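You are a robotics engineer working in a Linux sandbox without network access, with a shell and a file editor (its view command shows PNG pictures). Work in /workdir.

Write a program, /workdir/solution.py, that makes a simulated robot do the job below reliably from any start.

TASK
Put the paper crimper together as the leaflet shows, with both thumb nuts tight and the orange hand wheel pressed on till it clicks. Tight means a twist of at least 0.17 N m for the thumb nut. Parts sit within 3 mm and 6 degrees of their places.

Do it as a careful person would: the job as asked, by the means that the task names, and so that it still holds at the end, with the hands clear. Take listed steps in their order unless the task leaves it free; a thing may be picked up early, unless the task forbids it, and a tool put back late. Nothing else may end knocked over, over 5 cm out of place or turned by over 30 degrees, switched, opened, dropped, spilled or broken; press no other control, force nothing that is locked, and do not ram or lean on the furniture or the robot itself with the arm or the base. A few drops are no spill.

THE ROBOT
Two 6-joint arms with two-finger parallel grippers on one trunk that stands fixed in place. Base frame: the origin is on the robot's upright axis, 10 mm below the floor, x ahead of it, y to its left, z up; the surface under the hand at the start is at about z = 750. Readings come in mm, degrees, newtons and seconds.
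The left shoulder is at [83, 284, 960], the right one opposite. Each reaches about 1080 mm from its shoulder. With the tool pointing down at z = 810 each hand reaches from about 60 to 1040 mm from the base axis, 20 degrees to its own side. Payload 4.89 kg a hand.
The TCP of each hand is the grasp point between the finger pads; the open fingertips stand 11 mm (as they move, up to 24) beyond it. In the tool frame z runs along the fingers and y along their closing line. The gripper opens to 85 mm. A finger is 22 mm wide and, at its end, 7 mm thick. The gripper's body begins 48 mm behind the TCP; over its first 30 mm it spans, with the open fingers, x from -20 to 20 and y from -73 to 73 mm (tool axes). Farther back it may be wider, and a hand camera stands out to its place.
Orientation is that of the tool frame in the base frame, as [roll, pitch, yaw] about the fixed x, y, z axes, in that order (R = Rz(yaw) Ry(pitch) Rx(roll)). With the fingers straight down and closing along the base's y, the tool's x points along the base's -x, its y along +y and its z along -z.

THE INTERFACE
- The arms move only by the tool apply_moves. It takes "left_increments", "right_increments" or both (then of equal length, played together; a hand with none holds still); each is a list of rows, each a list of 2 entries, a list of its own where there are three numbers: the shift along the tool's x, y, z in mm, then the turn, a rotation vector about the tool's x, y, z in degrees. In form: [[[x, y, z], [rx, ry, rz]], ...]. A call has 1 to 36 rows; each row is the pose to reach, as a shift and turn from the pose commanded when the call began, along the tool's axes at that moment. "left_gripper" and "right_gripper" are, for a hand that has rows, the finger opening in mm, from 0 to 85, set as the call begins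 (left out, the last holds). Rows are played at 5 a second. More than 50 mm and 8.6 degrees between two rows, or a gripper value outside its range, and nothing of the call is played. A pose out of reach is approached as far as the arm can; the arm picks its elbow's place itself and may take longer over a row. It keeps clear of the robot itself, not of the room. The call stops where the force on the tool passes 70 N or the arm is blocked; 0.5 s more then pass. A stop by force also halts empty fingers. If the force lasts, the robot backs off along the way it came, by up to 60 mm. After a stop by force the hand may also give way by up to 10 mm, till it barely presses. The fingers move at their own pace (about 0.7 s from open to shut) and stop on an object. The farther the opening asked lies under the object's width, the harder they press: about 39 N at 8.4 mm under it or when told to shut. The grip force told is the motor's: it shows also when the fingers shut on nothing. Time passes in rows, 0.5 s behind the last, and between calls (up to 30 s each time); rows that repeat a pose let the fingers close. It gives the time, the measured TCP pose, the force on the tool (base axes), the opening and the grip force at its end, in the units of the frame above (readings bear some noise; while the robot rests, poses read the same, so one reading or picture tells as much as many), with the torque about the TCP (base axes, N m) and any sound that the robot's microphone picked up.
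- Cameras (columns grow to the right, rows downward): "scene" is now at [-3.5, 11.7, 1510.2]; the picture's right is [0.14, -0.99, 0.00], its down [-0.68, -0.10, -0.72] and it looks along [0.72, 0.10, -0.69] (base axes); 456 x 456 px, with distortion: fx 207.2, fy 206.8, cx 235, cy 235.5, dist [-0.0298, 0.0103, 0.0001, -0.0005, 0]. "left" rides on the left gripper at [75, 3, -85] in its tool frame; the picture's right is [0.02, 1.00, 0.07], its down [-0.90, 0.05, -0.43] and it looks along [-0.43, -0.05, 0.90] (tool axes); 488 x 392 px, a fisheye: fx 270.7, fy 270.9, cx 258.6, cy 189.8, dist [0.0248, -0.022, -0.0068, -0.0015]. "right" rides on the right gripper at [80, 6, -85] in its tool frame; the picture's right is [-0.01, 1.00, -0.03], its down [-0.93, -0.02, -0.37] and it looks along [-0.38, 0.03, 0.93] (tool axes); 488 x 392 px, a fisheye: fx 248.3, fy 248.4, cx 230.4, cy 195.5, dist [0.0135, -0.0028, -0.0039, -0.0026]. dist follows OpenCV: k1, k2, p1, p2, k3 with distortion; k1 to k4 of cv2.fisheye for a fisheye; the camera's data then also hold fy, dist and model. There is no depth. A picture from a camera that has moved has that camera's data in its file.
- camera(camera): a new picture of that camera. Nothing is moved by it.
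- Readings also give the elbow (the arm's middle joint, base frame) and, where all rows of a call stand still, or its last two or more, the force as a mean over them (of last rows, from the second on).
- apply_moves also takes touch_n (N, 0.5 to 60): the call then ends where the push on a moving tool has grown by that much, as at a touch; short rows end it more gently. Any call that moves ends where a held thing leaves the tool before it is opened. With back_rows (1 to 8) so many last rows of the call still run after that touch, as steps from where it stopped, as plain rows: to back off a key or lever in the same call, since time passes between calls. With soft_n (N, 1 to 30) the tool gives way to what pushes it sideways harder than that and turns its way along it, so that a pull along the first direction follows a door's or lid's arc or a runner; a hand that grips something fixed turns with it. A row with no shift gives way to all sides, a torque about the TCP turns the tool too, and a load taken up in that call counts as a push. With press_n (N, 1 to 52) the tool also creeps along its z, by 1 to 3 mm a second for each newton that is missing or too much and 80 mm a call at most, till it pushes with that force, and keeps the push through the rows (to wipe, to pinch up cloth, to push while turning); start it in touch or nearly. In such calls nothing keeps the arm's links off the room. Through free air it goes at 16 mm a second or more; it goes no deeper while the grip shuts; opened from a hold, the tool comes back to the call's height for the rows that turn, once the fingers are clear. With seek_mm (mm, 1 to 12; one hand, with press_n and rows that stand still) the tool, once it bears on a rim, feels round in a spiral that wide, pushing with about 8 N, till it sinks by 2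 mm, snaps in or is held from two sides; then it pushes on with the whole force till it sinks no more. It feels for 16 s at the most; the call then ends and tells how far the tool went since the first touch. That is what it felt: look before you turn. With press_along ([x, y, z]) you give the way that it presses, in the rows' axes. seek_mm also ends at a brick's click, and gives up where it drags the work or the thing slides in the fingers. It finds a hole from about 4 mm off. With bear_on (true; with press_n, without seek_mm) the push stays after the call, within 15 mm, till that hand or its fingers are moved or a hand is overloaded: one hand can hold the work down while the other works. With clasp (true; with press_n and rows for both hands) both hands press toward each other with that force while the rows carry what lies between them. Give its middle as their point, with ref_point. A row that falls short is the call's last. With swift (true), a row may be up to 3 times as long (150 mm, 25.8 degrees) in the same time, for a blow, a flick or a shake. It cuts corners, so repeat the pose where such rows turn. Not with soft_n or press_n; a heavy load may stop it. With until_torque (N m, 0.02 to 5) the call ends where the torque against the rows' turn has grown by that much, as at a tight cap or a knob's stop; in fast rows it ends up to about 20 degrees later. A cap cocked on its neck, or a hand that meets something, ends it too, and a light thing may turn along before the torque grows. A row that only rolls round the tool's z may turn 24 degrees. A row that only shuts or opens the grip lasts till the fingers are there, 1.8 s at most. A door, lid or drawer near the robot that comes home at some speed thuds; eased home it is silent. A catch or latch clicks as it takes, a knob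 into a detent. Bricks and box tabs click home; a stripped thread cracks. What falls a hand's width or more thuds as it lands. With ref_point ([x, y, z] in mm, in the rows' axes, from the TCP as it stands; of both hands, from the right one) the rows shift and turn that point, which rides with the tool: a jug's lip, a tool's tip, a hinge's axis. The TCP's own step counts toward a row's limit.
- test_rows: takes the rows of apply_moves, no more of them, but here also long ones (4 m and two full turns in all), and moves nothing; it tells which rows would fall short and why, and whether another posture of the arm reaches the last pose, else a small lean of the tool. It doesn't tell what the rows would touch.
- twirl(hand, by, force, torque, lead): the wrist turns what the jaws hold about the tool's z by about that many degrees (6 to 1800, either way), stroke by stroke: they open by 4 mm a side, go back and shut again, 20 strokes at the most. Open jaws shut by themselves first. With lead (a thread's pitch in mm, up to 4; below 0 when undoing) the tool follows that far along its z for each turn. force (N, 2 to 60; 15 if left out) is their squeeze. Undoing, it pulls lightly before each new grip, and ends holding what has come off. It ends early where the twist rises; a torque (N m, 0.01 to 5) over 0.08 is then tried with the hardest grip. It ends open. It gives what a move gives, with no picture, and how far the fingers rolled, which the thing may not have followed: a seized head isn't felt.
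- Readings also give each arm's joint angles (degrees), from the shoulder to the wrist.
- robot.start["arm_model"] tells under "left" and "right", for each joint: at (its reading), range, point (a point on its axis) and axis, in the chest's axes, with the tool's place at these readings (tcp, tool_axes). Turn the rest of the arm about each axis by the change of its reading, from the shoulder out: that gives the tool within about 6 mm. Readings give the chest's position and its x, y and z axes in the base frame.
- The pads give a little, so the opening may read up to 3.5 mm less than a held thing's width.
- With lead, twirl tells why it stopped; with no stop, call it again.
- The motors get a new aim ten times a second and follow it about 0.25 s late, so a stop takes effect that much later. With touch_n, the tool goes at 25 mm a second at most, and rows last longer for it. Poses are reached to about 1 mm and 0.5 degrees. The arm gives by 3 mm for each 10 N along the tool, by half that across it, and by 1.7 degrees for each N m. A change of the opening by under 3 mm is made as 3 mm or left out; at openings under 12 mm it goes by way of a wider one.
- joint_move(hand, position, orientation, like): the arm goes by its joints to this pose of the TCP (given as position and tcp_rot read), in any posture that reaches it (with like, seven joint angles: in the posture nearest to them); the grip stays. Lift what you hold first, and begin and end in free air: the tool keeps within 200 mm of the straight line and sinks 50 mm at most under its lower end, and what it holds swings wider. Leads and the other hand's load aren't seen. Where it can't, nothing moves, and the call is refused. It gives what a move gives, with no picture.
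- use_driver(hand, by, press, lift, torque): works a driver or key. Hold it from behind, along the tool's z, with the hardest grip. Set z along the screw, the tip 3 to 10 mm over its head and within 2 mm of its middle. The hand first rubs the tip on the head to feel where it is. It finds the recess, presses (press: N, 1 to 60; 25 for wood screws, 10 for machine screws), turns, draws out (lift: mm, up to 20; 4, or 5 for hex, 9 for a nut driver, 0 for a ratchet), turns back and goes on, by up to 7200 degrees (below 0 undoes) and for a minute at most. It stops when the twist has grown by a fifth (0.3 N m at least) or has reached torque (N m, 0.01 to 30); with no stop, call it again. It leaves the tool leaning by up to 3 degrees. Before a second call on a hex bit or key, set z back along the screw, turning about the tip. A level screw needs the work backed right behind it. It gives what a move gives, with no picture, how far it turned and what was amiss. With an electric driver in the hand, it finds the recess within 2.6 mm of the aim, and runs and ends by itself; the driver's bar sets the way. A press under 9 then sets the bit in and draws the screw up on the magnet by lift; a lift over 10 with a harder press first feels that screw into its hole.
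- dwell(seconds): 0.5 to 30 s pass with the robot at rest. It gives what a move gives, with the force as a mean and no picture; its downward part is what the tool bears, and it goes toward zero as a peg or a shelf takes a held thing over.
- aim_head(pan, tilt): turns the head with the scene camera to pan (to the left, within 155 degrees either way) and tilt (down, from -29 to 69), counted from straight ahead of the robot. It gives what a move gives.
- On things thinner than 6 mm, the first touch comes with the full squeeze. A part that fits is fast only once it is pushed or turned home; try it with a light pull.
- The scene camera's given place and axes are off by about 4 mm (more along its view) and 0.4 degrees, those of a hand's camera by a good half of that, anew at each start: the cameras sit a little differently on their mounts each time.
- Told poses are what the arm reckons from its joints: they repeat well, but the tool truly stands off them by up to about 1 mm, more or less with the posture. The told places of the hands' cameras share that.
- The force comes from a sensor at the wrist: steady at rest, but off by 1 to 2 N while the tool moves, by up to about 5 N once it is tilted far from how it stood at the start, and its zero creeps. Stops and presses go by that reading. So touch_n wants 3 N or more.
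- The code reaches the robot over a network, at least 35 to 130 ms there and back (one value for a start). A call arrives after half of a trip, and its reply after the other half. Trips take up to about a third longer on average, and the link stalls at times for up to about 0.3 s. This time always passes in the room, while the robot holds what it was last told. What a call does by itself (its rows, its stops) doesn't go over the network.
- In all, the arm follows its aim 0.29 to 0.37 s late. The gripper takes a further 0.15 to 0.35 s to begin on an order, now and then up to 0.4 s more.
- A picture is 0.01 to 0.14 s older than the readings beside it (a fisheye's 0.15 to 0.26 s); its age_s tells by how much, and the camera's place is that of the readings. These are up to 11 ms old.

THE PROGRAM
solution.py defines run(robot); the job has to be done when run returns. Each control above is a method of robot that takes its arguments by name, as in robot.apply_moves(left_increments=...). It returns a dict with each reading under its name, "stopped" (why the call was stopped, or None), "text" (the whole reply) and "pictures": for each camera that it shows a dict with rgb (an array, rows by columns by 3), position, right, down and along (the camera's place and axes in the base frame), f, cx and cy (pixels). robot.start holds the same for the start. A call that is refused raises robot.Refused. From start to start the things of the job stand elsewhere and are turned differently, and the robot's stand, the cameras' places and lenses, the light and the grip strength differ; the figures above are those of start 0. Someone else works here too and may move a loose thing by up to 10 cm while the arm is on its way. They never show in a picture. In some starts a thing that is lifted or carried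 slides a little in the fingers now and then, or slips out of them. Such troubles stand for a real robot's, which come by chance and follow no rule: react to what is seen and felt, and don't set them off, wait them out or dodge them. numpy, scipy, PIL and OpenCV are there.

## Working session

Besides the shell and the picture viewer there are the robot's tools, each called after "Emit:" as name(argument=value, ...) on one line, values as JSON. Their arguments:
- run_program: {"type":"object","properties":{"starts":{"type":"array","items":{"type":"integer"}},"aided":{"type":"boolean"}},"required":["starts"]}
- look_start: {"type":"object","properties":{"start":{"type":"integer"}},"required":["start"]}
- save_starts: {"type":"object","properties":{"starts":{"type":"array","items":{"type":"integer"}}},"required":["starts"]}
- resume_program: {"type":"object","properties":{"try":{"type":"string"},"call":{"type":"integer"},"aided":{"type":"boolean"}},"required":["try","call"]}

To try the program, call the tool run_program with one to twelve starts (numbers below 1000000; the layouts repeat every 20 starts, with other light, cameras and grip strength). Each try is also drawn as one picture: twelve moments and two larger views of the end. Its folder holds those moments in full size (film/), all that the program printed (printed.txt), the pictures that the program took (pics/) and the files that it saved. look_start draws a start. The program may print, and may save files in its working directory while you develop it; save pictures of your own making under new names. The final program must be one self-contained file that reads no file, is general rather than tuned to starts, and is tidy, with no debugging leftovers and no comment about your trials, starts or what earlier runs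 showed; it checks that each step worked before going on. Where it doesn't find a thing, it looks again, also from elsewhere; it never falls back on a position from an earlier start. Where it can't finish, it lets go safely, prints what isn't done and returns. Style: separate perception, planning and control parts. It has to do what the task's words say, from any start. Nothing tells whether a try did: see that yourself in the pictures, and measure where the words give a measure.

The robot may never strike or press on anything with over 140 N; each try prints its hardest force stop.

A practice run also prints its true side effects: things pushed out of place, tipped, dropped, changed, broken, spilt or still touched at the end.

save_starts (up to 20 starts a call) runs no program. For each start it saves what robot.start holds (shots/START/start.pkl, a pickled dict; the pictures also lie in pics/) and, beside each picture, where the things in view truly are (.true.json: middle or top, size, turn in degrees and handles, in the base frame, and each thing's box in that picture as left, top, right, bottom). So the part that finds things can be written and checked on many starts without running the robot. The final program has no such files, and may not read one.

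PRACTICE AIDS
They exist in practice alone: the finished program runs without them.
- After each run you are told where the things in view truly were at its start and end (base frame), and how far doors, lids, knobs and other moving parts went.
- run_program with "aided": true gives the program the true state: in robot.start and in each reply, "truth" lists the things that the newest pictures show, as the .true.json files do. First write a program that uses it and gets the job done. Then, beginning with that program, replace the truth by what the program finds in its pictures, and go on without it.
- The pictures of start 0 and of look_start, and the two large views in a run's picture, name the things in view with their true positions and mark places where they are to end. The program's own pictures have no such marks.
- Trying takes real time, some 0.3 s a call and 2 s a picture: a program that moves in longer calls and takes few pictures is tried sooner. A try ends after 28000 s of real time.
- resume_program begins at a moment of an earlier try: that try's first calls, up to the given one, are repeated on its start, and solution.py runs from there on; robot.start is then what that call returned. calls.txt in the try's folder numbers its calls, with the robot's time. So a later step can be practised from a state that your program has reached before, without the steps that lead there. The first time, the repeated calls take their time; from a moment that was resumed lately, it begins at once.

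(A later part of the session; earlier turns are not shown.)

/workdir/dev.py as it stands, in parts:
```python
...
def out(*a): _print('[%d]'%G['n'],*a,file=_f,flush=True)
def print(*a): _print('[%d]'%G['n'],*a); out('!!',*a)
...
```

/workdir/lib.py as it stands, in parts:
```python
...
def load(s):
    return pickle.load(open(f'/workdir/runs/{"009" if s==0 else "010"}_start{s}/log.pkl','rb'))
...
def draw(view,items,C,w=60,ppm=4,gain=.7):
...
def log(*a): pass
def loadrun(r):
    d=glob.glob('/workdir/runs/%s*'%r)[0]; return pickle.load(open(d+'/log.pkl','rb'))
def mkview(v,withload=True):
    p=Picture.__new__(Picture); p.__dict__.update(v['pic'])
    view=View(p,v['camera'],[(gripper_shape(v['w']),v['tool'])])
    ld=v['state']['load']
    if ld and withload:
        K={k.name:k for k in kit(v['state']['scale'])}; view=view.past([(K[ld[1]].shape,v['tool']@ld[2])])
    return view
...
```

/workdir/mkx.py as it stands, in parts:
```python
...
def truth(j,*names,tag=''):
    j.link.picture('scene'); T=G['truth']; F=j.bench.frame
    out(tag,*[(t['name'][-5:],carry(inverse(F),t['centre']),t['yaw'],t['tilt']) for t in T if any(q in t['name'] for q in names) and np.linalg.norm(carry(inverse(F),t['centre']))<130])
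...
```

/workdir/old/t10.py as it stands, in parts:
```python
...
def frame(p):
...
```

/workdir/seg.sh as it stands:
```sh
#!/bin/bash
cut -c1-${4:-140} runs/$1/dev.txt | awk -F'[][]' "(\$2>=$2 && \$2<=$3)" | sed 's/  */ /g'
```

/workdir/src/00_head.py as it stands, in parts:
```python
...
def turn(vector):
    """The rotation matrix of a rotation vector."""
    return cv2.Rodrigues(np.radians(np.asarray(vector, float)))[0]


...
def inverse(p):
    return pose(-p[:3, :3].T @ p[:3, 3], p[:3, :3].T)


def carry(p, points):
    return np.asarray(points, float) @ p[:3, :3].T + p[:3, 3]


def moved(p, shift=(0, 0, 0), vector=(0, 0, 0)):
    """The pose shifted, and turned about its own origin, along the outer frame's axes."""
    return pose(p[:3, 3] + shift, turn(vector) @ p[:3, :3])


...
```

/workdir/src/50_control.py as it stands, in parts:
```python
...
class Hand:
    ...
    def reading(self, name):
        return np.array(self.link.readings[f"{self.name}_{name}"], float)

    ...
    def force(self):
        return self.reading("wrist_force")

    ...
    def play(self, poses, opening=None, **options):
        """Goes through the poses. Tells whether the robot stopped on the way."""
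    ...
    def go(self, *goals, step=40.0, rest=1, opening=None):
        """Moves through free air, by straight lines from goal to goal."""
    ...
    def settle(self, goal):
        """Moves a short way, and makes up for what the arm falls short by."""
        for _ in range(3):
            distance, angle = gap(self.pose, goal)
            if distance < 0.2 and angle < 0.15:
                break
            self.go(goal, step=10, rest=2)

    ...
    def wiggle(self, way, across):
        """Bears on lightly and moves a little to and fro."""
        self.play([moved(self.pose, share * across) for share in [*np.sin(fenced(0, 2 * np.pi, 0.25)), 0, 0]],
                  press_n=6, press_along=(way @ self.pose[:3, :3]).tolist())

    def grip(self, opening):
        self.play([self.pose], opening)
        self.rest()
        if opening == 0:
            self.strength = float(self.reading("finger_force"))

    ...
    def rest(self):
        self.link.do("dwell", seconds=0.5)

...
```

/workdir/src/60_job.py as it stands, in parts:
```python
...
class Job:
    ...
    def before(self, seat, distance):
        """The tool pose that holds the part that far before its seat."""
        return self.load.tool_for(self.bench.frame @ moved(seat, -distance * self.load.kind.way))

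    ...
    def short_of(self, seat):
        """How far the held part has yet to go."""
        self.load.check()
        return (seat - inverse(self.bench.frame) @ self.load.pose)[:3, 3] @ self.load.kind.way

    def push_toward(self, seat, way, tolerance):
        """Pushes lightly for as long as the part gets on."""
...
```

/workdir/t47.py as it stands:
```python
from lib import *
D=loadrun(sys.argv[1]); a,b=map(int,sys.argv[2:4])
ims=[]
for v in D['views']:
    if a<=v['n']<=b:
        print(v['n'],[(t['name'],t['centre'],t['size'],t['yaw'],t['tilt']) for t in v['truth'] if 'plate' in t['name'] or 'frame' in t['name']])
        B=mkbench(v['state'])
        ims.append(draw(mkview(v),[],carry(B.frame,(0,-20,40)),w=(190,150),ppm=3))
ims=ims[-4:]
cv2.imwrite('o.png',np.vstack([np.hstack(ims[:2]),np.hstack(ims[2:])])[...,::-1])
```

```bash
cd /workdir && ./seg.sh 042_start17 100 260 150; python t47.py 042_start17 100 196 | tail -4
```

```text
[105] frame [0.2 0. ] 0.1 sup 0.71
[105] seated feed plate sup 0.70 [ 0.5 -0.5 -0.7] [0.7 0.7 0.2] -0.2
[105] ATTEMPT brass bearing t 196.4 cpu 31
[111] bed brass bearing [ 0. 0. -1.7] [-3.7 -1.3 0. ] 2.9
[116] lies 0.70 0.34 0.11
[118] TAKE brass bearing left [550. 64.9 761.7] lean 4 hold [ 0. 0. 19.1] open 32 w 18.1/17.9 err [-0.2 -0.8 0.1] 
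[119] held brass bearing [-0.5 0.4 0. ] [ 0. 0. -0.] sup 0.65 w 18.1
[122] held brass bearing [-0.6 -0.3 0. ] [ 0. -0. -0.1] sup 0.67 w 18.1
[122] stands 0.76 0.77
[124] held brass bearing [-0.2 -0.5 0. ] [ 0. -0. -0.1] sup 0.64 w 18.1
[135] insert brass bearing (0, 0) short 2.1 [-0.5 0. 3.4]
[136] insert brass bearing wiggle short 2.0 [ 0. -2.3 5.4]
[138] held brass bearing [-0.1 -0.5 0. ] [ 0. -0. -0.1] sup 0.64 w 18.1
[147] insert brass bearing (0, 0) short 1.8 [-0.2 0. 3.4]
[148] insert brass bearing wiggle short 1.8 [-1.5 1.9 5.7]
[149] !! brass bearing: it does not go into its seat
[149] ATTEMPT brass bearing t 276.2 cpu 33
[161] frame [-0.2 0.3] -0.5 sup 0.63
[166] check long roller [669.4 218.9 764.2] sup 0.69 0.58 [ 0.9 -2.7 -4. ] [-0.6 -0.1 -0. ]
[166] bed long roller [0. 0. 4.] [ 0.6 0.1 -0. ] 4.8
[170] lies 0.84 0.79 0.10
[172] TAKE brass bearing left [624.7 292.9 759.9] lean 0 hold [ 0. 0. 21.1] open 32 w 18.1/17.9 err [-0.1 -0.6 -0.5] 
[173] held brass bearing [-1.1 -0.3 0. ] [-0. -0.1 -0. ] sup 0.86 w 18.1
[176] held brass bearing [0.4 0.2 0. ] [0. 0.1 0. ] sup 0.78 w 18.1
[176] stands 0.64 0.65
[178] held brass bearing [0.2 0.1 0. ] [ 0. 0. -0.] sup 0.82 w 18.1
[183] insert brass bearing (0, 0) short -0.2 [-0.3 -0.2 3.7]
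[190] frame [0.2 0. ] -0.0 sup 0.63
[190] seated feed plate sup 0.32 [ 0.7 0.5 -0.5] [-0.1 -0.1 1.6] -0.5
[190] seated brass bearing sup 0.79 [ 0.3 -0.2 -0.2] [0.4 1. 0.2] -0.0
[195] frame [-0.1 0. ] 0.1 sup 0.62
[195] seated feed plate sup 0.38 [ 0.6 -0.8 -0.8] [-0.6 0.9 0.3] -0.3
[195] !! brass bearing: the feed plate is not seen in its seat
[195] ATTEMPT feed plate t 357.2 cpu 36
[199] frame [ 0.2 -0.1] -0.0 sup 0.56
[199] at seat 0.37 [ 0.6 -0.9 -0.8]
[209] check long roller [671.3 219.1 764.2] sup 0.56 0.48 [-2.1 -0.4 2.4] [1. 0.2 1.5]
[209] bed long roller [ 0. 0. -2.4] [-1. -0.3 -0. ] 3.6
[214] frame [-0.2 0.1] -0.1 sup 0.56
[214] at seat 0.31 [ 0.8 -0.9 -0.7]
[224] seek feed plate [870.9 209. 755.6] 0 sup 0.46 tilt 141
[224] seek feed plate [871.2 209. 754.9] 1 sup 0.47 tilt 145
[229] frame [ 0.3 -0.1] 0.1 sup 0.57
[229] at seat 0.37 [ 0.6 -1.1 -1.2]
[239] check long roller [669. 218.8 764.2] sup 0.58 0.55 [ 0.8 -0.7 2.5] [ 0.1 0. -2. ]
[239] bed long roller [ 0. 0. -2.5] [-0.1 -0. 0. ] 2.6
[239] check short roller [766.8 217.1 767.9] sup 0.67 0.63 [ 1.1 1.3 -1.1] [-1.1 0. 0.5]
[239] bed short roller [0. 0. 1.1] [ 1.1 -0. 0. ] 2.4
[244] frame [-0.4 0.1] -0.1 sup 0.56
[244] at seat 0.33 [ 0.8 -1. -0.8]
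[254] check long roller [671.4 218.5 764.2] sup 0.55 0.46 [-0.3 0.7 -1.2] [-0.3 -0.1 0.8]
[254] check short roller [767.3 218.2 767.9] sup 0.62 0.62 [-0.8 -0.3 2.9] [ 1.1 -0. -0.7]
[254] bed short roller [ 0. 0. -2.9] [-1.1 0. -0. ] 4.2
[254] !! feed plate: none is to be seen
[254] ATTEMPT feed plate t 478.5 cpu 56
[258] frame [0. 0.1] 0.0 sup 0.56
[258] at seat 0.32 [ 0.4 -1.1 0.9]
188 [('feed plate', [639.0, 5.0, 802.0], [68.0, 32.0, 10.0], -92.0, 1), ('crimper frame', [676.0, 4.0, 800.0], [141.0, 102.0, 94.0], -93.0, 0)]
190 [('feed plate', [639.0, 5.0, 802.0], [68.0, 32.0, 10.0], -92.0, 1), ('crimper frame', [676.0, 4.0, 800.0], [141.0, 102.0, 94.0], -93.0, 0)]
193 [('feed plate', [639.0, 5.0, 802.0], [68.0, 32.0, 10.0], -92.0, 1), ('crimper frame', [676.0, 4.0, 800.0], [141.0, 102.0, 94.0], -93.0, 0)]
195 [('feed plate', [639.0, 5.0, 802.0], [68.0, 32.0, 10.0], -92.0, 1), ('crimper frame', [676.0, 4.0, 800.0], [141.0, 102.0, 94.0], -93.0, 0)]
```

View /workdir/o.png

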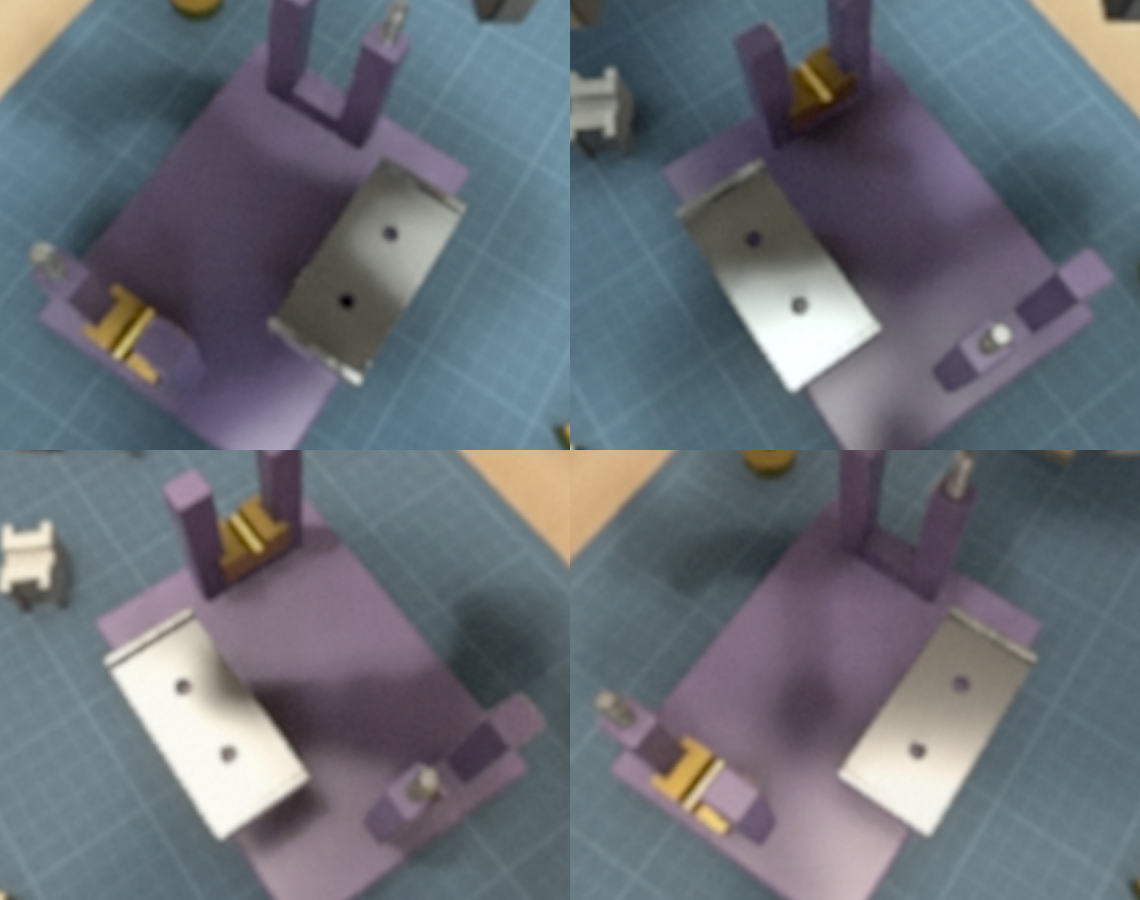

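```bash
cd /workdir && cat t46.py; python - <<'E'
from lib import *
D=loadrun('042_start17')
for v in D['views']:
    if 80<=v['n']<=200:
        print(v['n'],v['arm'],v['tool'][:3,3].round(),[(t['name'][-5:],t['centre'],t['yaw'],t['tilt']) for t in v['truth'] if 'plate' in t['name'] or 'frame' in t['name']])
E
sed -n 100,165p runs/042_start17/calls.txt | cut -c1-150
```

```text
from lib import *
D=loadrun(sys.argv[1]); names=sys.argv[2:]
v=D['views'][40]
print([ (t['name'],list(t.keys())) for t in v['truth']][:4])
last={}
for v in D['views']:
    if not v['truth']: continue
    T={t['name']:t for t in v['truth']}
    fr=[t for n,t in T.items() if 'frame' in n]
    if not fr: continue
    fr=fr[0]
    for n,t in T.items():
        if any(q in n for q in names):
            F=v['state']['frame']
            d=(np.array(t['centre'])-fr['centre'])@F[:3,:3]
            if n not in last or np.abs(d-last[n]).max()>0.5:
                if np.linalg.norm(d)<100: print(v['n'],n,d,t.get('turn'),t.get('yaw'),'frame',fr['centre'],fr.get('turn'),fr.get('yaw'), v['state']['load'] and v['state']['load'][1])
                last[n]=d
81 1 [530. -89. 834.] [('plate', [529.0, -88.0, 759.0], -122.0, 0), ('frame', [676.0, 4.0, 800.0], -92.0, 0)]
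85 1 [530. -88. 779.] [('plate', [529.0, -88.0, 759.0], -122.0, 0), ('frame', [676.0, 4.0, 800.0], -92.0, 0)]
88 1 [530. -88. 779.] [('plate', [530.0, -88.0, 759.0], -122.0, 0), ('frame', [676.0, 4.0, 800.0], -92.0, 0)]
91 1 [644.   6. 918.] [('plate', [644.0, 5.0, 897.0], -92.0, 0), ('frame', [676.0, 4.0, 800.0], -92.0, 0)]
93 1 [644.   6. 843.] [('plate', [644.0, 5.0, 822.0], -92.0, 0), ('frame', [676.0, 4.0, 800.0], -92.0, 0)]
103 1 [679.   5. 918.] [('plate', [645.0, 5.0, 802.0], -92.0, 0), ('frame', [676.0, 4.0, 800.0], -92.0, 0)]
105 1 [680.   2. 919.] [('plate', [645.0, 5.0, 802.0], -92.0, 0), ('frame', [676.0, 4.0, 800.0], -92.0, 0)]
109 0 [663.  46. 918.] [('plate', [645.0, 5.0, 802.0], -92.0, 0), ('frame', [676.0, 4.0, 800.0], -92.0, 0)]
111 0 [549.  66. 836.] [('plate', [645.0, 5.0, 802.0], -92.0, 0), ('frame', [676.0, 4.0, 800.0], -92.0, 0)]
116 0 [551.  63. 781.] [('plate', [645.0, 5.0, 802.0], -92.0, 0), ('frame', [676.0, 4.0, 800.0], -92.0, 0)]
119 0 [551.  64. 781.] [('plate', [645.0, 5.0, 802.0], -92.0, 0), ('frame', [676.0, 4.0, 800.0], -92.0, 0)]
122 0 [691.  60. 918.] [('plate', [645.0, 5.0, 802.0], -92.0, 0), ('frame', [676.0, 4.0, 800.0], -92.0, 0)]
124 0 [691.  60. 868.] [('plate', [645.0, 5.0, 802.0], -92.0, 0), ('frame', [676.0, 4.0, 800.0], -92.0, 0)]
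138 0 [692.  61. 860.] [('plate', [639.0, 5.0, 802.0], -92.0, 1), ('frame', [676.0, 4.0, 800.0], -93.0, 0)]
159 0 [688.   7. 919.] [('plate', [639.0, 5.0, 802.0], -92.0, 1), ('frame', [676.0, 4.0, 800.0], -93.0, 0)]
161 0 [672.  10. 919.] [('plate', [639.0, 5.0, 802.0], -92.0, 1), ('frame', [676.0, 4.0, 800.0], -93.0, 0)]
164 0 [519. 248. 917.] [('plate', [639.0, 5.0, 802.0], -92.0, 1), ('frame', [676.0, 4.0, 800.0], -93.0, 0)]
166 0 [624. 293. 834.] [('plate', [639.0, 5.0, 802.0], -92.0, 1), ('frame', [676.0, 4.0, 800.0], -93.0, 0)]
170 0 [624. 293. 781.] [('plate', [639.0, 5.0, 802.0], -92.0, 1), ('frame', [676.0, 4.0, 800.0], -93.0, 0)]
173 0 [624. 293. 782.] [('plate', [639.0, 5.0, 802.0], -92.0, 1), ('frame', [676.0, 4.0, 800.0], -93.0, 0)]
176 0 [693.  61. 918.] [('plate', [639.0, 5.0, 802.0], -92.0, 1), ('frame', [676.0, 4.0, 800.0], -93.0, 0)]
178 0 [692.  60. 871.] [('plate', [639.0, 5.0, 802.0], -92.0, 1), ('frame', [676.0, 4.0, 800.0], -93.0, 0)]
188 0 [687.   7. 918.] [('plate', [639.0, 5.0, 802.0], -92.0, 1), ('frame', [676.0, 4.0, 800.0], -93.0, 0)]
190 0 [673.  10. 918.] [('plate', [639.0, 5.0, 802.0], -92.0, 1), ('frame', [676.0, 4.0, 800.0], -93.0, 0)]
193 1 [681.   6. 918.] [('plate', [639.0, 5.0, 802.0], -92.0, 1), ('frame', [676.0, 4.0, 800.0], -93.0, 0)]
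195 1 [680.   2. 919.] [('plate', [639.0, 5.0, 802.0], -92.0, 1), ('frame', [676.0, 4.0, 800.0], -93.0, 0)]
197 1 [680.   6. 919.] [('plate', [639.0, 5.0, 802.0], -92.0, 1), ('frame', [676.0, 4.0, 800.0], -93.0, 0)]
199 1 [680.   3. 918.] [('plate', [639.0, 5.0, 802.0], -92.0, 1), ('frame', [676.0, 4.0, 800.0], -93.0, 0)]
100 187.4 s dwell
101 189.5 s apply_moves
102 191.9 s apply_moves
103 192.0 s camera
104 196.4 s apply_moves
105 196.5 s camera
106 199.7 s apply_moves
107 200.3 s test_rows
108 203.8 s apply_moves
109 203.9 s camera
110 206.2 s apply_moves
111 206.2 s camera
112 206.9 s test_rows
113 208.1 s apply_moves
114 210.4 s apply_moves
115 211.7 s apply_moves
116 211.7 s camera
117 213.4 s apply_moves
118 214.4 s dwell
119 214.5 s camera
120 217.0 s apply_moves
121 220.3 s apply_moves
122 220.3 s camera
123 223.4 s apply_moves
124 223.5 s camera
125 225.0 s apply_moves
126 226.2 s apply_moves
127 227.5 s apply_moves
128 228.9 s apply_moves
129 229.9 s apply_moves
130 231.1 s apply_moves
131 232.2 s apply_moves
132 238.2 s apply_moves
133 239.2 s apply_moves
134 240.3 s apply_moves
135 241.4 s apply_moves
136 247.8 s apply_moves
137 251.1 s apply_moves
138 251.1 s camera
139 252.4 s apply_moves
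140 253.7 s apply_moves
141 254.9 s apply_moves
142 256.3 s apply_moves
143 257.3 s apply_moves
144 263.3 s apply_moves
145 264.3 s apply_moves
146 265.4 s apply_moves
147 266.5 s apply_moves
148 272.9 s apply_moves
149 276.2 s apply_moves
150 276.3 s test_rows
151 277.9 s apply_moves
152 280.6 s apply_moves
153 282.9 s apply_moves
154 285.4 s apply_moves
155 287.1 s apply_moves
156 288.1 s dwell
157 290.6 s apply_moves
158 292.6 s apply_moves
159 292.7 s camera
160 297.2 s apply_moves
161 297.2 s camera
162 297.9 s test_rows
163 303.6 s apply_moves
164 303.6 s camera
165 305.9 s apply_moves
```

```bash
cd /workdir && cat > t54.py <<'E'
from lib import *
import os
for d in sorted(glob.glob('runs/0[2-9]*')):
    if not any(d.split('/')[1].startswith(p) for p in sys.argv[1:]): continue
    if not os.path.exists(d+'/log.pkl'): continue
    D=pickle.load(open(d+'/log.pkl','rb')); last=None; o=[]
    for v in D['views']:
        if not v.get('truth') or not any(n=='feed plate' for n,_ in v['state']['fitted']): continue
        T={t['name']:t for t in v['truth']}
        if 'crimper frame' not in T or 'feed plate' not in T: continue
        k=v['state']['scale']
        q=(np.array(T['feed plate']['centre'])-T['crimper frame']['centre'])@turn(T['crimper frame']['yaw']*Z)-np.array([0,-33*k,2])
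        if last is None or np.abs(q-last).max()>1.4:
            o.append('%d:%s t%d n%d'%(v['n'],q.round().astype(int),T['feed plate']['tilt'],len(v['state']['fitted']))); last=q
    if o: print(d,[int(h.get('strength',0)) for h in D['views'][-1]['state']['hands']],' | '.join(o))
E
python t54.py 02 031 042
```

```text
runs/026_start7 [0, 0] 78:[0 0 0] t0 n1 | 445:[ -7  32 -22] t90 n11
runs/026_start8 [0, 0] 78:[0 1 0] t0 n1
runs/026_start9 [0, 0] 78:[-1  1  0] t0 n1 | 570:[  0  30 -21] t85 n12 | 620:[  1  33 -22] t90 n13
runs/031_start10 [0, 0] 78:[-1  0  0] t0 n1 | 437:[0 0 0] t0 n11
runs/031_start11 [0, 0] 77:[ 0 -1 -1] t0 n1
runs/031_start14 [0, 0] 77:[ 0  1 -1] t0 n1
runs/031_start16 [0, 0] 78:[-1 -1  0] t0 n1 | 382:[1 0 0] t0 n10
runs/031_start19 [0, 0] 77:[ 1 -1  0] t0 n1 | 705:[-16 -36 -43] t0 n11
runs/031_start8 [0, 0] 78:[0 0 0] t0 n1
runs/042_start12 [88, 83] 78:[-1  1  0] t0 n1
runs/042_start13 [69, 68] 77:[ 1 -1  0] t0 n1 | 622:[1 1 0] t0 n13
runs/042_start15 [70, 71] 77:[ 0 -1  0] t0 n1
runs/042_start17 [54, 54] 103:[0 0 0] t0 n1 | 138:[ 1 -6  0] t1 n1
runs/042_start18 [66, 64] 78:[ 1  0 -1] t0 n1
runs/042_start7 [64, 63] 78:[0 0 0] t0 n1
```

```bash
cd /workdir && cat > x1.py <<'E'

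def experiment(j):
    load=j.load; hand=load.hand; kind=load.kind; seat=kind.seats[0]
    way=j.bench.frame[:3,:3]@kind.way
    for name,op in (('light',load.width-3.5),)*4+(('hard',0),)*3:
        hand.grip(op); out(name,hand.opening,hand.reading('finger_force'))
        hand.settle(j.before(seat,kind.lead+4))
        j.push_toward(seat,way,1.6)
        truth(j,'plate','frame',tag='push %.1f'%j.short_of(seat))
        hand.wiggle(way,np.cross(way,j.bench.frame[:3,1])*2.2)
        truth(j,'plate','frame','brass',tag='wig %.1f'%j.short_of(seat))
        hand.go(moved(hand.pose, min(j.short_of(seat) - kind.lead - 8, 0) * way), step=5)
        truth(j,'plate','frame','brass',tag='up')
E
python mkx.py x1.py 042_start17 124
```

```text
(no output)
```

Emit:
resume_program(try="042_start17", call=124, aided=true)

```text
start 17: the program ran to its end; ended at 405 s after 102 calls; force stops 0; side effects: crimper foot1 is still touched; picture: runs/043_start17/film.png
truly, at the start (base frame, mm): brass bearing middle [624.0, 293.0, 760.0], turned -172.0 degrees; brass bearing middle [550.0, 65.0, 760.0], turned -24.0 degrees; white bearing middle [622.0, 110.0, 765.0], turned -31.0 degrees; white bearing middle [769.0, 112.0, 765.0], turned 43.0 degrees; black bearing middle [583.0, 219.0, 761.0], turned 106.0 degrees; black bearing middle [518.0, 140.0, 761.0], turned -102.0 degrees; long roller middle [672.0, 212.0, 764.0], turned 13.0 degrees; short roller middle [767.0, 217.0, 769.0], turned 178.0 degrees; crimper bridge middle [746.0, -202.0, 764.0], turned 103.0 degrees; feed plate middle [659.0, -174.0, 765.0], turned -95.0 degrees; hand wheel middle [608.0, -263.0, 763.0], turned 10.0 degrees; thumb nut middle [522.0, -206.0, 760.0], turned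 165.0 degrees; thumb nut middle [759.0, -74.0, 760.0], turned -9.0 degrees; crimper frame middle [676.0, 4.0, 800.0], turned -92.0 degrees; blue project board middle [651.0, 5.0, 756.0], turned -92.0 degrees
truly, at the end (base frame, mm): brass bearing middle [625.0, 293.0, 760.0], turned -172.0 degrees; brass bearing middle [691.0, 60.0, 840.0], turned -92.0 degrees; white bearing middle [622.0, 110.0, 765.0], turned -31.0 degrees; white bearing middle [769.0, 112.0, 765.0], turned 43.0 degrees; black bearing middle [583.0, 219.0, 761.0], turned 106.0 degrees; black bearing middle [518.0, 140.0, 761.0], turned -102.0 degrees; long roller middle [672.0, 212.0, 764.0], turned 13.0 degrees; short roller middle [767.0, 217.0, 769.0], turned 178.0 degrees; crimper bridge middle [746.0, -202.0, 764.0], turned 103.0 degrees; feed plate middle [645.0, 5.0, 802.0], turned -92.0 degrees; hand wheel middle [608.0, -263.0, 763.0], turned 10.0 degrees; thumb nut middle [522.0, -206.0, 760.0], turned 165.0 degrees; thumb nut middle [760.0, -74.0, 760.0], turned -9.0 degrees; crimper frame middle [676.0, 4.0, 800.0], turned -92.0 degrees; blue project board middle [652.0, 5.0, 756.0], turned -92.0 degrees; leaflet middle [961.0, 38.0, 875.0], turned -87.0 degrees
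```

```bash
cd /workdir && cat runs/043_start17/dev.txt | sed 's/array//g; s/  */ /g' | cut -c1-170
```

```text
[126] light 18.1 23.7
[136] push 1.9 ('plate', ([ -0.2, -43.9, 48.7]), -92.0, 0) ('frame', ([ -0.3, -12.9, 46.6]), -92.0, 0)
[138] wig 1.7 ('aring', ([-56.8, 1.1, 31.6]), -92.0, 2) ('plate', ([ -0.2, -43.9, 48.7]), -92.0, 0) ('frame', ([ -0.3, -12.9, 46.6]), -92.0, 0)
[140] up ('aring', ([-56.8, 1.1, 86.6]), -92.0, 2) ('plate', ([ -0.2, -43.9, 48.7]), -92.0, 0) ('frame', ([ -0.3, -12.9, 46.6]), -92.0, 0)
[142] light 18.1 23.3
[150] push 2.0 ('plate', ([ -0.2, -43.9, 48.7]), -92.0, 0) ('frame', ([ -0.3, -12.9, 46.6]), -92.0, 0)
[152] wig 1.9 ('aring', ([-56.8, 1.1, 31.6]), -92.0, 2) ('plate', ([ -0.2, -43.9, 48.7]), -92.0, 0) ('frame', ([ -0.3, -12.9, 46.6]), -92.0, 0)
[154] up ('aring', ([-56.8, 0.1, 85.6]), -92.0, 2) ('plate', ([ -0.2, -43.9, 48.7]), -92.0, 0) ('frame', ([ -0.3, -12.9, 46.6]), -92.0, 0)
[156] light 18.1 23.5
[164] push 1.9 ('plate', ([ -0.2, -43.9, 48.7]), -92.0, 0) ('frame', ([ -0.3, -12.9, 46.6]), -92.0, 0)
[166] wig 1.8 ('aring', ([-56.8, 1.1, 31.6]), -92.0, 2) ('plate', ([ -0.2, -43.9, 48.7]), -92.0, 0) ('frame', ([ -0.3, -12.9, 46.6]), -92.0, 0)
[168] up ('aring', ([-57.8, 1.1, 85.6]), -92.0, 2) ('plate', ([ -0.2, -43.9, 48.7]), -92.0, 0) ('frame', ([ -0.3, -12.9, 46.6]), -92.0, 0)
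[170] light 18.1 23.2
[178] push 1.6 ('plate', ([ -0.2, -43.9, 48.7]), -92.0, 0) ('frame', ([ -0.3, -12.9, 46.6]), -92.0, 0)
[180] wig 1.6 ('aring', ([-56.8, 1.1, 31.6]), -92.0, 2) ('plate', ([ -0.2, -43.9, 48.7]), -92.0, 0) ('frame', ([ -0.3, -12.9, 46.6]), -92.0, 0)
[182] up ('aring', ([-56.8, 0.1, 85.6]), -92.0, 2) ('plate', ([ -0.2, -43.9, 48.7]), -92.0, 0) ('frame', ([ -0.3, -12.9, 46.6]), -92.0, 0)
[184] hard 17.6 55.0
[192] push 1.6 ('plate', ([ -0.2, -43.9, 48.7]), -92.0, 0) ('frame', ([ -0.3, -12.9, 46.6]), -92.0, 0)
[194] wig 1.5 ('aring', ([-56.8, 1.1, 31.6]), -92.0, 2) ('plate', ([ -0.2, -43.9, 48.7]), -92.0, 0) ('frame', ([ -0.3, -12.9, 46.6]), -92.0, 0)
[196] up ('aring', ([-57.8, 0.1, 86.6]), -92.0, 2) ('plate', ([ -0.2, -43.9, 48.7]), -92.0, 0) ('frame', ([ -0.3, -12.9, 46.6]), -92.0, 0)
[198] hard 17.6 55.0
[208] push 1.7 ('plate', ([ -0.2, -43.9, 48.7]), -92.0, 0) ('frame', ([ -0.3, -12.9, 46.6]), -92.0, 0)
[210] wig 1.7 ('aring', ([-56.8, 1.1, 31.6]), -92.0, 2) ('plate', ([ -0.2, -43.9, 48.7]), -92.0, 0) ('frame', ([ -0.3, -12.9, 46.6]), -92.0, 0)
[212] up ('aring', ([-56.8, 1.1, 85.6]), -92.0, 2) ('plate', ([ -0.2, -43.9, 48.7]), -92.0, 0) ('frame', ([ -0.3, -12.9, 46.6]), -92.0, 0)
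[214] hard 17.6 54.4
[222] push 1.8 ('plate', ([ -0.2, -43.9, 48.7]), -92.0, 0) ('frame', ([ -0.3, -12.9, 46.6]), -92.0, 0)
[224] wig 1.7 ('aring', ([-56.8, 1.1, 31.6]), -92.0, 2) ('plate', ([ -0.2, -43.9, 48.7]), -92.0, 0) ('frame', ([ -0.3, -12.9, 46.6]), -92.0, 0)
[226] up ('aring', ([-56.8, 0.1, 86.6]), -92.0, 2) ('plate', ([ -0.2, -43.9, 48.7]), -92.0, 0) ('frame', ([ -0.3, -12.9, 46.6]), -92.0, 0)
```

```bash
cd /workdir && grep -H '!!' runs/0{22,25,26,31,42}*/dev.txt | sed 's/runs\///; s/\/dev.txt//' | cut -c1-150 | awk -F: '{k=$1; c[k]++; if(c[k]<=7) print}'
```

```text
022_start1:[117] !! brass bearing: the fingers did not close on it squarely; trying again
022_start1:[122] !! brass bearing: it is not where it was; trying again
022_start1:[302] !! black bearing: it is not where it was; trying again
022_start1:[314] !! black bearing: the fingers did not close on it squarely; trying again
022_start1:[315] !! black bearing: the left hand fell short by 118 mm and 0 degrees; trying again
022_start1:[327] !! black bearing: the fingers did not close on it squarely; trying again
022_start1:[328] !! black bearing: the left hand fell short by 118 mm and 0 degrees; trying again
025_start1:[300] !! black bearing: it is not where it was; trying again
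025_start2:[64] !! feed plate: the fingers did not close on it squarely; trying again
025_start2:[311] !! black bearing: it is not between the fingers; trying again
025_start2:[316] !! black bearing: it is not where it was; trying again
025_start4:[125] !! brass bearing: the left hand was stopped: stopped in row 6 (left hand): the held thing left the tool; the commanded pose is now th
025_start4:[311] !! black bearing: it is not between the fingers; trying again
025_start4:[317] !! black bearing: it is not where it was; trying again
025_start5:[328] !! short roller: it does not go into its seat; trying again
025_start6:[413] !! thumb nut: it is not between the fingers; trying again
025_start6:[419] !! thumb nut: it is not where it was; trying again
026_start8:[216] !! white bearing: it does not go into its seat; trying again
026_start8:[274] !! white bearing: it does not go into its seat; trying again
026_start8:[323] !! white bearing: it does not go into its seat; trying again
026_start8:[378] !! white bearing: it does not go into its seat; trying again
026_start8:[429] !! white bearing: it does not go into its seat; trying again
026_start8:[643] !! black bearing: it does not go into its seat; trying again
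026_start8:[690] !! black bearing: it does not go into its seat; trying again
031_start10:[431] !! thumb nut: the right hand fell short by 9 mm and 1 degrees
031_start10:[496] !! thumb nut: the left hand fell short by 10 mm and 1 degrees
031_start11:[493] !! thumb nut: the right hand fell short by 9 mm and 2 degrees
031_start11:[615] !! thumb nut: the right hand fell short by 9 mm and 1 degrees
031_start14:[89] !! brass bearing: it is not between the fingers
031_start14:[95] !! brass bearing: it is not where it was
031_start14:[169] !! long roller: it has slid in the fingers
031_start14:[285] !! short roller: it has slid in the fingers
031_start14:[409] !! bridge: the right hand was stopped: stopped in row 11 (right hand): the held thing left the tool; the commanded pose is now the m
031_start14:[411] !! bridge: the bridge has left the fingers
031_start14:[430] !! bridge: there is no room to grip the bridge
031_start16:[410] !! thumb nut: the left hand fell short by 11 mm and 2 degrees
031_start16:[761] !! Not finished: the hand wheel could not be fitted. Still to be fitted: hand wheel.
031_start19:[89] !! brass bearing: it is not between the fingers
031_start19:[95] !! brass bearing: it is not where it was
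031_start19:[478] !! thumb nut: the left hand fell short by 9 mm and 1 degrees
031_start19:[700] !! thumb nut: it does not come tight
031_start19:[713] !! thumb nut: the feed plate is not under the fingertips
031_start19:[726] !! thumb nut: the feed plate is not under the fingertips
031_start19:[738] !! thumb nut: the feed plate is not under the fingertips
031_start8:[121] !! brass bearing: it is not between the fingers
031_start8:[127] !! brass bearing: it is not where it was
031_start8:[378] !! black bearing: it does not go into its seat
031_start8:[510] !! thumb nut: the left hand fell short by 8 mm and 1 degrees
031_start8:[567] !! thumb nut: the left hand fell short by 9 mm and 1 degrees
042_start12:[213] !! white bearing: it has slid in the fingers
042_start12:[483] !! thumb nut: it is not where it was
042_start12:[565] !! hand wheel: it has slid in the fingers
042_start13:[212] !! white bearing: it does not go into its seat
042_start13:[315] !! short roller: it has slid in the fingers
042_start15:[378] !! thumb nut: it is not between the fingers
042_start15:[384] !! thumb nut: it is not where it was
042_start17:[66] !! feed plate: it has slid in the fingers
042_start17:[149] !! brass bearing: it does not go into its seat
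042_start17:[195] !! brass bearing: the feed plate is not seen in its seat
042_start17:[254] !! feed plate: none is to be seen
042_start17:[313] !! feed plate: none is to be seen
042_start17:[372] !! feed plate: none is to be seen
042_start17:[372] !! Not finished: the feed plate could not be fitted. Still to be fitted: feed plate, brass bearing, long roller, white bearing, whit
042_start18:[183] !! white bearing: it is not between the fingers
042_start18:[188] !! white bearing: it is not where it was
042_start18:[241] !! white bearing: it does not go into its seat
042_start18:[321] !! white bearing: it does not go into its seat
042_start7:[277] !! black bearing: the left hand was stopped: stopped in row 8 (left hand): the held thing left the tool; the commanded pose is now th
042_start7:[342] !! black bearing: it has slid in the fingers
```

```bash
cd /workdir && ./seg.sh 042_start18 176 372 130 | grep -v "held\|ATTEMPT\|stands"; echo; ./seg.sh 042_start13 168 250 130 | grep -v "ATTEMPT\|stands"
```

```text
[183] lies 0.28 0.10 0.01
[183] !! white bearing: it is not between the fingers
[188] check white bearing [ 487.8 -100.6 755.5] sup 0.18 0.23 [ 0.6 1.7 -2.1] [ 2.3 -1.5 -2.2]
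[188] bed white bearing [0. 0. 2.2] [-2.3 1.6 0. ] 2.9
[188] !! white bearing: it is not where it was
[193] frame [0.6 0. ] -0.2 sup 0.74
[193] at seat 0.40 [ 0.2 -0.8 -1.6]
[193] at seat 0.48 [ 1.3 1.2 -1.4]
[203] check short roller [604.8 297.3 758.7] sup 0.63 0.52 [-0.4 0.3 -0.4] [ 0.3 0. -0.5]
[203] seek white bearing [ 474.2 -193.9 755.6] 0 sup 0.80 tilt 0
[214] lies 0.80 0.60 0.12
[216] TAKE white bearing left [375.2 156.3 755.5] lean 0 hold [ 0. 0. 21.1] open 32 w 17.5/17.6 err [-0.5 0.5 0.4] 
[229] insert white bearing (0, 0) short 3.4 [-0.7 0.7 5.5]
[230] insert white bearing wiggle short 3.4 [-0.8 1.2 5.8]
[239] insert white bearing (0, 0) short 3.3 [-0.9 1. 5.5]
[240] insert white bearing wiggle short 3.1 [-0.6 0.8 5.7]
[241] !! white bearing: it does not go into its seat
[253] frame [-0.4 -0.2] 0.3 sup 0.70
[263] lies 0.81 0.20 0.05
[265] TAKE white bearing right [ 474.5 -193.8 755.5] lean 0 hold [ 0. 0. 21.1] open 32 w 17.5/17.6 err [ 0.2 -0.1 0.4] 
[276] insert white bearing (0, 0) short -0.0 [-0.1 0. 2.6]
[283] frame [0.6 0.2] -0.3 sup 0.75
[283] seated white bearing sup 0.76 [ 0.3 0.5 -0.5] [0.7 0.8 3. ] -0.4
[292] lies 0.82 0.63 0.05
[294] TAKE white bearing left [390.3 210.5 755.5] lean 0 hold [ 0. 0. 21.1] open 32 w 17.5/17.6 err [0.3 0. 0.4] 
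[307] insert white bearing (0, 0) short 3.3 [-0.7 0.8 3.2]
[308] insert white bearing wiggle short 3.4 [-1.3 1. 5.5]
[319] insert white bearing (0, 0) short 3.5 [-0.2 0.7 2.8]
[320] insert white bearing wiggle short 3.4 [-0.7 0.7 5.4]
[321] !! white bearing: it does not go into its seat
[332] frame [-0.5 0.1] 0.2 sup 0.71
[340] lies 0.78 0.20 0.09
[342] TAKE white bearing left [389.9 210.4 755.5] lean 0 hold [ 0. 0. 21.1] open 32 w 17.5/17.6 err [ 0.4 -0.1 0.1] 
[355] insert white bearing (0, 0) short 3.5 [1.9 0.5 4.8]
[356] insert white bearing wiggle short 3.4 [1.5 0.9 5.1]

[171] frame [-0.1 0.2] -0.0 sup 0.71
[171] seated long roller sup 0.64 [ 0.9 0.2 -0.8] [-0. -0.6 -0.3] 0.2
[181] lies 0.79 0.45 0.13
[183] TAKE white bearing right [ 484.7 -156.4 768.3] lean 0 hold [ 0. 0. 21.] open 33 w 18.5/18.5 err [0.1 0.4 0.4] 
[184] held white bearing [-0.4 0.4 0. ] [ 0.1 -0.1 -0.1] sup 0.77 w 18.5
[187] held white bearing [0.1 0.1 0. ] [ 0. 0. -0.] sup 0.81 w 18.5
[189] held white bearing [-0. 0.1 0. ] [ 0. 0. -0.] sup 0.82 w 18.5
[200] insert white bearing (0, 0) short 2.4 [-0.6 0. 4.2]
[201] insert white bearing wiggle short 2.4 [-1.2 -0.6 6.7]
[203] held white bearing [1.5 0.2 0. ] [0. 0. 0.] sup 0.71 w 18.5
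[210] insert white bearing (0, 0) short 2.3 [-0.5 -0.8 4.8]
[211] insert white bearing wiggle short 2.3 [-1. -0.7 6.5]
[212] !! white bearing: it does not go into its seat
[224] frame [ 0.1 -0.2] -0.2 sup 0.76
[230] check white bearing [743.1 19.7 768.3] sup 0.84 0.88 [-0.5 -0. 1.9] [ 0.3 -0.4 -0.2]
[234] lies 0.78 0.67 0.18
[236] TAKE white bearing left [743. 20.2 768.3] lean 0 hold [ 0. 0. 21.] open 33 w 18.9/18.5 err [-0.4 0.2 -0.2] 
[237] held white bearing [-0.7 0.3 -0. ] [ 0. -0.1 0. ] sup 0.76 w 18.9
[240] held white bearing [ 0.2 0.1 -0. ] [-0. 0. 0.] sup 0.78 w 18.9
[242] held white bearing [0.2 0. 0. ] [-0. 0.1 0. ] sup 0.81 w 18.9
```

```bash
cd /workdir && ./seg.sh 042_start18 95 176 130 | grep  "seated\|insert"; ./seg.sh 042_start18 357 470 130 | grep  "seated\|insert\|!!\|TAKE"; python - <<'E'
from lib import *
D=loadrun('042_start18'); ims=[]
for v in D['views']:
    if v['n'] in (232,251,253,283,310,332,358) or 366<v['n']<380:
        F=v['state']['frame']
        print(v['n'],[(t['name'][:7],carry(inverse(F),t['centre']).round(1).tolist(),t['yaw'],t['tilt']) for t in v['truth'] if np.linalg.norm(carry(inverse(F),t['centre'])[:2])<70 and 'board' not in t['name'] and 'plate' not in t['name']])
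        if v['n'] in (251,253,332,283): ims.append(draw(mkview(v),[],carry(F,(-50,0,45)),w=(80,80),ppm=5))
cv2.imwrite('o.png',np.hstack(ims)[...,::-1])
E
```

```text
[103] insert brass bearing (0, 0) short -0.0 [0. 0.7 3.2]
[110] seated brass bearing sup 0.75 [ 1.4 -0.2 -0.1] [ 1. -3.2 -1.2] 0.4
[132] insert brass bearing (0, 0) short -0.0 [0. 0.5 2.7]
[139] seated brass bearing sup 0.91 [-0.3 -0. -0.1] [0.7 0.7 0.2] -0.0
[165] insert long roller (0, 0) short 2.0 [ 0. -0.4 2.6]
[166] insert long roller wiggle short -1.0 [-0.5 1. 5.6]
[173] seated long roller sup 0.70 [-0.1 -0.4 0.3] [ 0. -0.3 -0.2] 0.8
[377] insert white bearing (0, 0) short -0.2 [-0.2 0.4 3.6]
[384] seated white bearing sup 0.80 [0.1 0.3 0.6] [ 0. 1.2 -0.6] 0.8
[395] TAKE short roller left [604.7 296.5 758.7] lean 0 hold [ 0. 0. 16.9] open 36 w 21.3/21.5 err [-0.4 -0.1 0. ] 
[414] insert short roller (0, 0) short -1.1 [-0.3 0.4 2.9]
[415] insert short roller wiggle short -1.1 [-0.8 1. 5.2]
[422] seated short roller sup 0.69 [0.2 0.5 0. ] [-0. 0.5 0. ] 0.6
[433] TAKE black bearing left [448. 323.7 751.8] lean 0 hold [ 0. 0. 24.1] open 32 w 17.5/17.6 err [-0.5 -0.4 0. ] 
[448] insert black bearing (0, 0) short 0.1 [-0.9 0.2 3.3]
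[455] seated black bearing sup 0.71 [0.3 0.4 0.2] [ 1. -0.7 -1. ] 0.3
[466] TAKE black bearing left [379.5 90.3 751.8] lean 0 hold [ 0. 0. 24.1] open 32 w 17.5/17.6 err [-0.3 -0.3 -0.4] 
232 [('brass b', [-56.1, -0.1, 30.7], -84.0, 0), ('brass b', [55.5, 0.2, 30.7], 96.0, 0), ('white b', [-55.1, -0.2, 90.7], 96.0, 0), ('long ro', [6.3, 0.4, 36.7], 6.0, 90), ('crimper', [-0.1, -13.0, 46.7], -84.0, 0)]
251 [('brass b', [-56.1, -0.1, 30.7], -84.0, 0), ('brass b', [55.5, 0.2, 30.7], 96.0, 0), ('long ro', [6.3, 0.4, 36.7], 6.0, 90), ('crimper', [-0.1, -13.0, 46.7], -84.0, 0)]
253 [('brass b', [-56.1, -0.1, 30.7], -84.0, 0), ('brass b', [55.5, 0.2, 30.7], 96.0, 0), ('long ro', [6.3, 0.4, 36.7], 6.0, 90), ('crimper', [-0.1, -13.0, 46.7], -84.0, 0)]
283 [('brass b', [-55.7, 0.4, 30.7], -84.0, 0), ('brass b', [55.9, 0.2, 30.7], 96.0, 0), ('white b', [55.9, 0.2, 48.7], 96.0, 0), ('long ro', [6.7, 0.5, 36.7], 6.0, 90), ('crimper', [0.2, -12.8, 46.7], -84.0, 0)]
310 [('brass b', [-56.3, -0.2, 30.7], -84.0, 0), ('brass b', [55.4, 0.2, 30.7], 96.0, 0), ('white b', [-56.3, -0.2, 90.7], 96.0, 0), ('white b', [55.4, 0.2, 48.7], 96.0, 0), ('long ro', [6.1, 0.4, 36.7], 6.0, 90), ('crimper', [-0.3, -13.0, 46.7], -84.0, 0)]
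332 [('brass b', [-56.3, -0.2, 30.7], -84.0, 0), ('brass b', [55.4, 0.2, 30.7], 96.0, 0), ('white b', [55.4, 0.2, 48.7], 96.0, 0), ('long ro', [6.1, 0.4, 36.7], 6.0, 90), ('crimper', [-0.3, -13.0, 46.7], -84.0, 0)]
358 [('brass b', [-55.8, -0.1, 30.7], -84.0, 0), ('brass b', [55.8, -0.1, 30.7], 96.0, 0), ('white b', [-54.9, -1.2, 91.7], 96.0, 1), ('white b', [55.8, -0.1, 48.7], 96.0, 0), ('long ro', [6.5, -0.8, 36.7], 6.0, 90), ('crimper', [0.1, -13.2, 46.7], -84.0, 0)]
```

View /workdir/o.png

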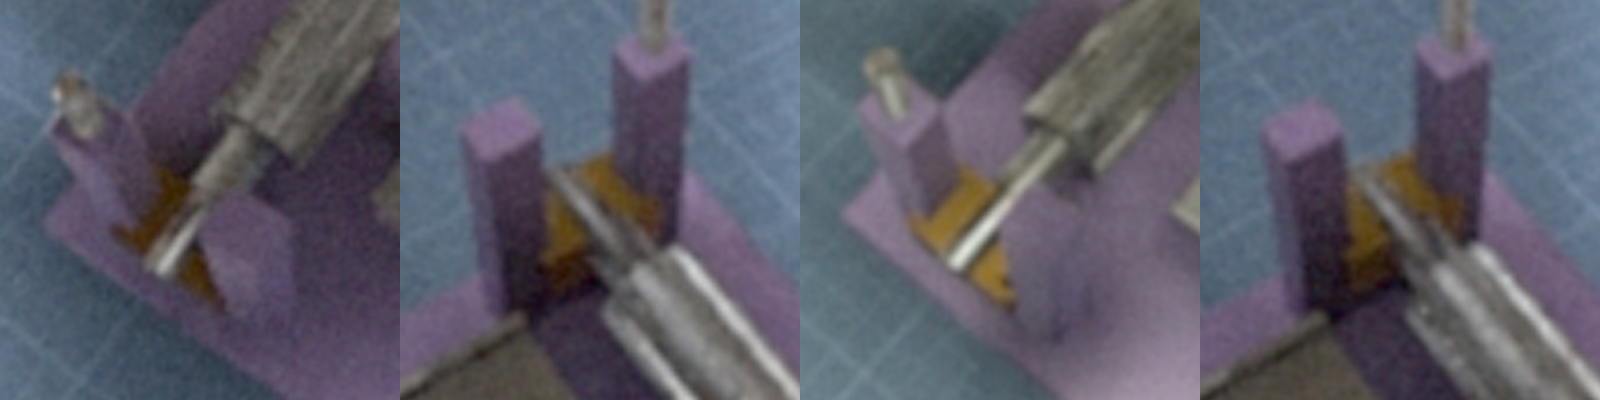

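```bash
cd /workdir && cat > t55.py <<'E'
from lib import *
import os
for d in sorted(glob.glob('runs/0[2-9]*')):
    if not any(d.split('/')[1].startswith(p) for p in sys.argv[1:]): continue
    if not os.path.exists(d+'/log.pkl'): continue
    D=pickle.load(open(d+'/log.pkl','rb')); o=[]
    for name,nf,mid in (('long roller',(4,5),7.75),('short roller',(7,8),0)):
        xs=[]
        for v in D['views']:
            if not v.get('truth') or len(v['state']['fitted']) not in nf: continue
            T={t['name']:t for t in v['truth']}
            if 'crimper frame' not in T or name not in T: continue
            xs.append(((np.array(T[name]['centre'])-T['crimper frame']['centre'])@v['state']['frame'][:3,:3])[0]-mid*v['state']['scale'])
        o.append('%s %.1f'%(name,np.mean(xs)) if xs else '')
    L=open(d+'/dev.txt').read().split('\n')
    print(d[5:],*o,[l.split('[')[2].split()[0] for l in L if 'seated' in l and 'roller' in l],[l.split()[2][:5]+l.split('short ')[-1].split()[0] for l in L if 'insert' in l and '(0, 0)' in l and ('roller' in l or 'bearing' in l and float(l.split('short ')[-1].split()[0])>1.6)])
E
python t55.py 031 042
```

```text
031_start10 long roller 0.6 short roller -1.1 ['0.3', '-0.3'] ['long-1.1', 'white37.3', 'short-1.2']
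031_start11 long roller -1.0 short roller -0.4 ['-0.2', '0.7'] ['long-0.9', 'short-0.3']
031_start14 long roller -1.4 short roller -2.0 ['-0.2', '-0.9'] ['long-0.7', 'white37.0', 'short1.2', 'black14.1']
031_start16 long roller -1.1 short roller -0.2 ['-0.2', '-0.2'] ['long-1.0', 'short-0.4', 'black14.1', 'black13.4']
031_start19 long roller -0.6 short roller -0.5 ['0.2', '0.'] ['long-0.7', 'white36.2', 'short-0.3']
031_start8 long roller -0.8 short roller -0.3 ['-0.3', '0.1'] ['long1.4', 'short-1.3', 'black3.5', 'black3.6', 'black3.5']
042_start12 long roller 0.3 short roller -0.2 ['0.2', '-0.2'] ['long-1.1', 'short-1.2']
042_start13 long roller 1.0 short roller -0.1 ['0.9', '-0.2'] ['brass50.8', 'long-0.8', 'white2.4', 'white2.3', 'short-0.3', 'black13.2']
042_start15 long roller 0.9 short roller 0.5 ['0.4', '1.'] ['long-0.9', 'short-0.8']
042_start17   [] ['brass2.1', 'brass1.8']
042_start18 long roller -0.8 short roller -0.6 ['-0.1', '0.2'] ['long2.0', 'white3.4', 'white3.3', 'white3.3', 'white3.5', 'white3.5', 'short-1.1']
042_start7 long roller 0.1 short roller -1.2 ['0.3', '-0.5'] ['long-0.8', 'short-0.5']
```

```bash
cd /workdir && ./seg.sh 042_start18 150 168 130; cat > x1.py <<'E'

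def experiment(j):
    load=j.load; hand=load.hand; kind=load.kind; seat=kind.seats[0]; F=j.bench.frame
    way=F[:3,:3]@kind.way
    def st(): return '%.2f/%.1f'%((inverse(F)@load.pose)[0,3],(hand.force@F[:3,:3])[0])
    hand.settle(j.before(seat,kind.lead+4))
    j.push_toward(seat,way,1.6); out('push',st(),j.short_of(seat))
    hand.wiggle(way,F[:3,0]*3.8); out('wig',st(),j.short_of(seat),hand.force)
    hand.rest(); out('rest',st(),j.short_of(seat),hand.force)
    truth(j,'roller','frame','brass')
    hand.play([moved(hand.pose,1.5*Z)]*2); out('unload',st(),j.short_of(seat),hand.force)
    for d,n in ((1,6),(-1,12),(1,12),(-1,6)):
        o=[]
        for i in range(n):
            hand.play([moved(hand.pose,.5*d*F[:3,0])]*2); o.append(st())
        out(*o); truth(j,'roller','frame','brass')
E
python mkx.py x1.py 042_start18 158
```

```text
[150] TAKE long roller left [535.5 288.7 755.1] lean 0 hold [ 0. 0. 16.9] open 36 w 21.3/21.5 err [-0.1 -0.1 0.8] 
[151] held long roller [-0.7 0.4 0. ] [-0. 0.1 -0.2] sup 0.60 w 21.3
[154] held long roller [0.4 0.2 0. ] [0. 0.1 0. ] sup 0.70 w 21.3
[154] stands 0.59 0.77
[156] held long roller [ 0.4 -0. -0. ] [0. 0.1 0.1] sup 0.71 w 21.3
[165] insert long roller (0, 0) short 2.0 [ 0. -0.4 2.6]
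[166] insert long roller wiggle short -1.0 [-0.5 1. 5.6]
```

```bash
cd /workdir && python mkx.py x1.py 042_start18 156
```

```text
(no output)
```

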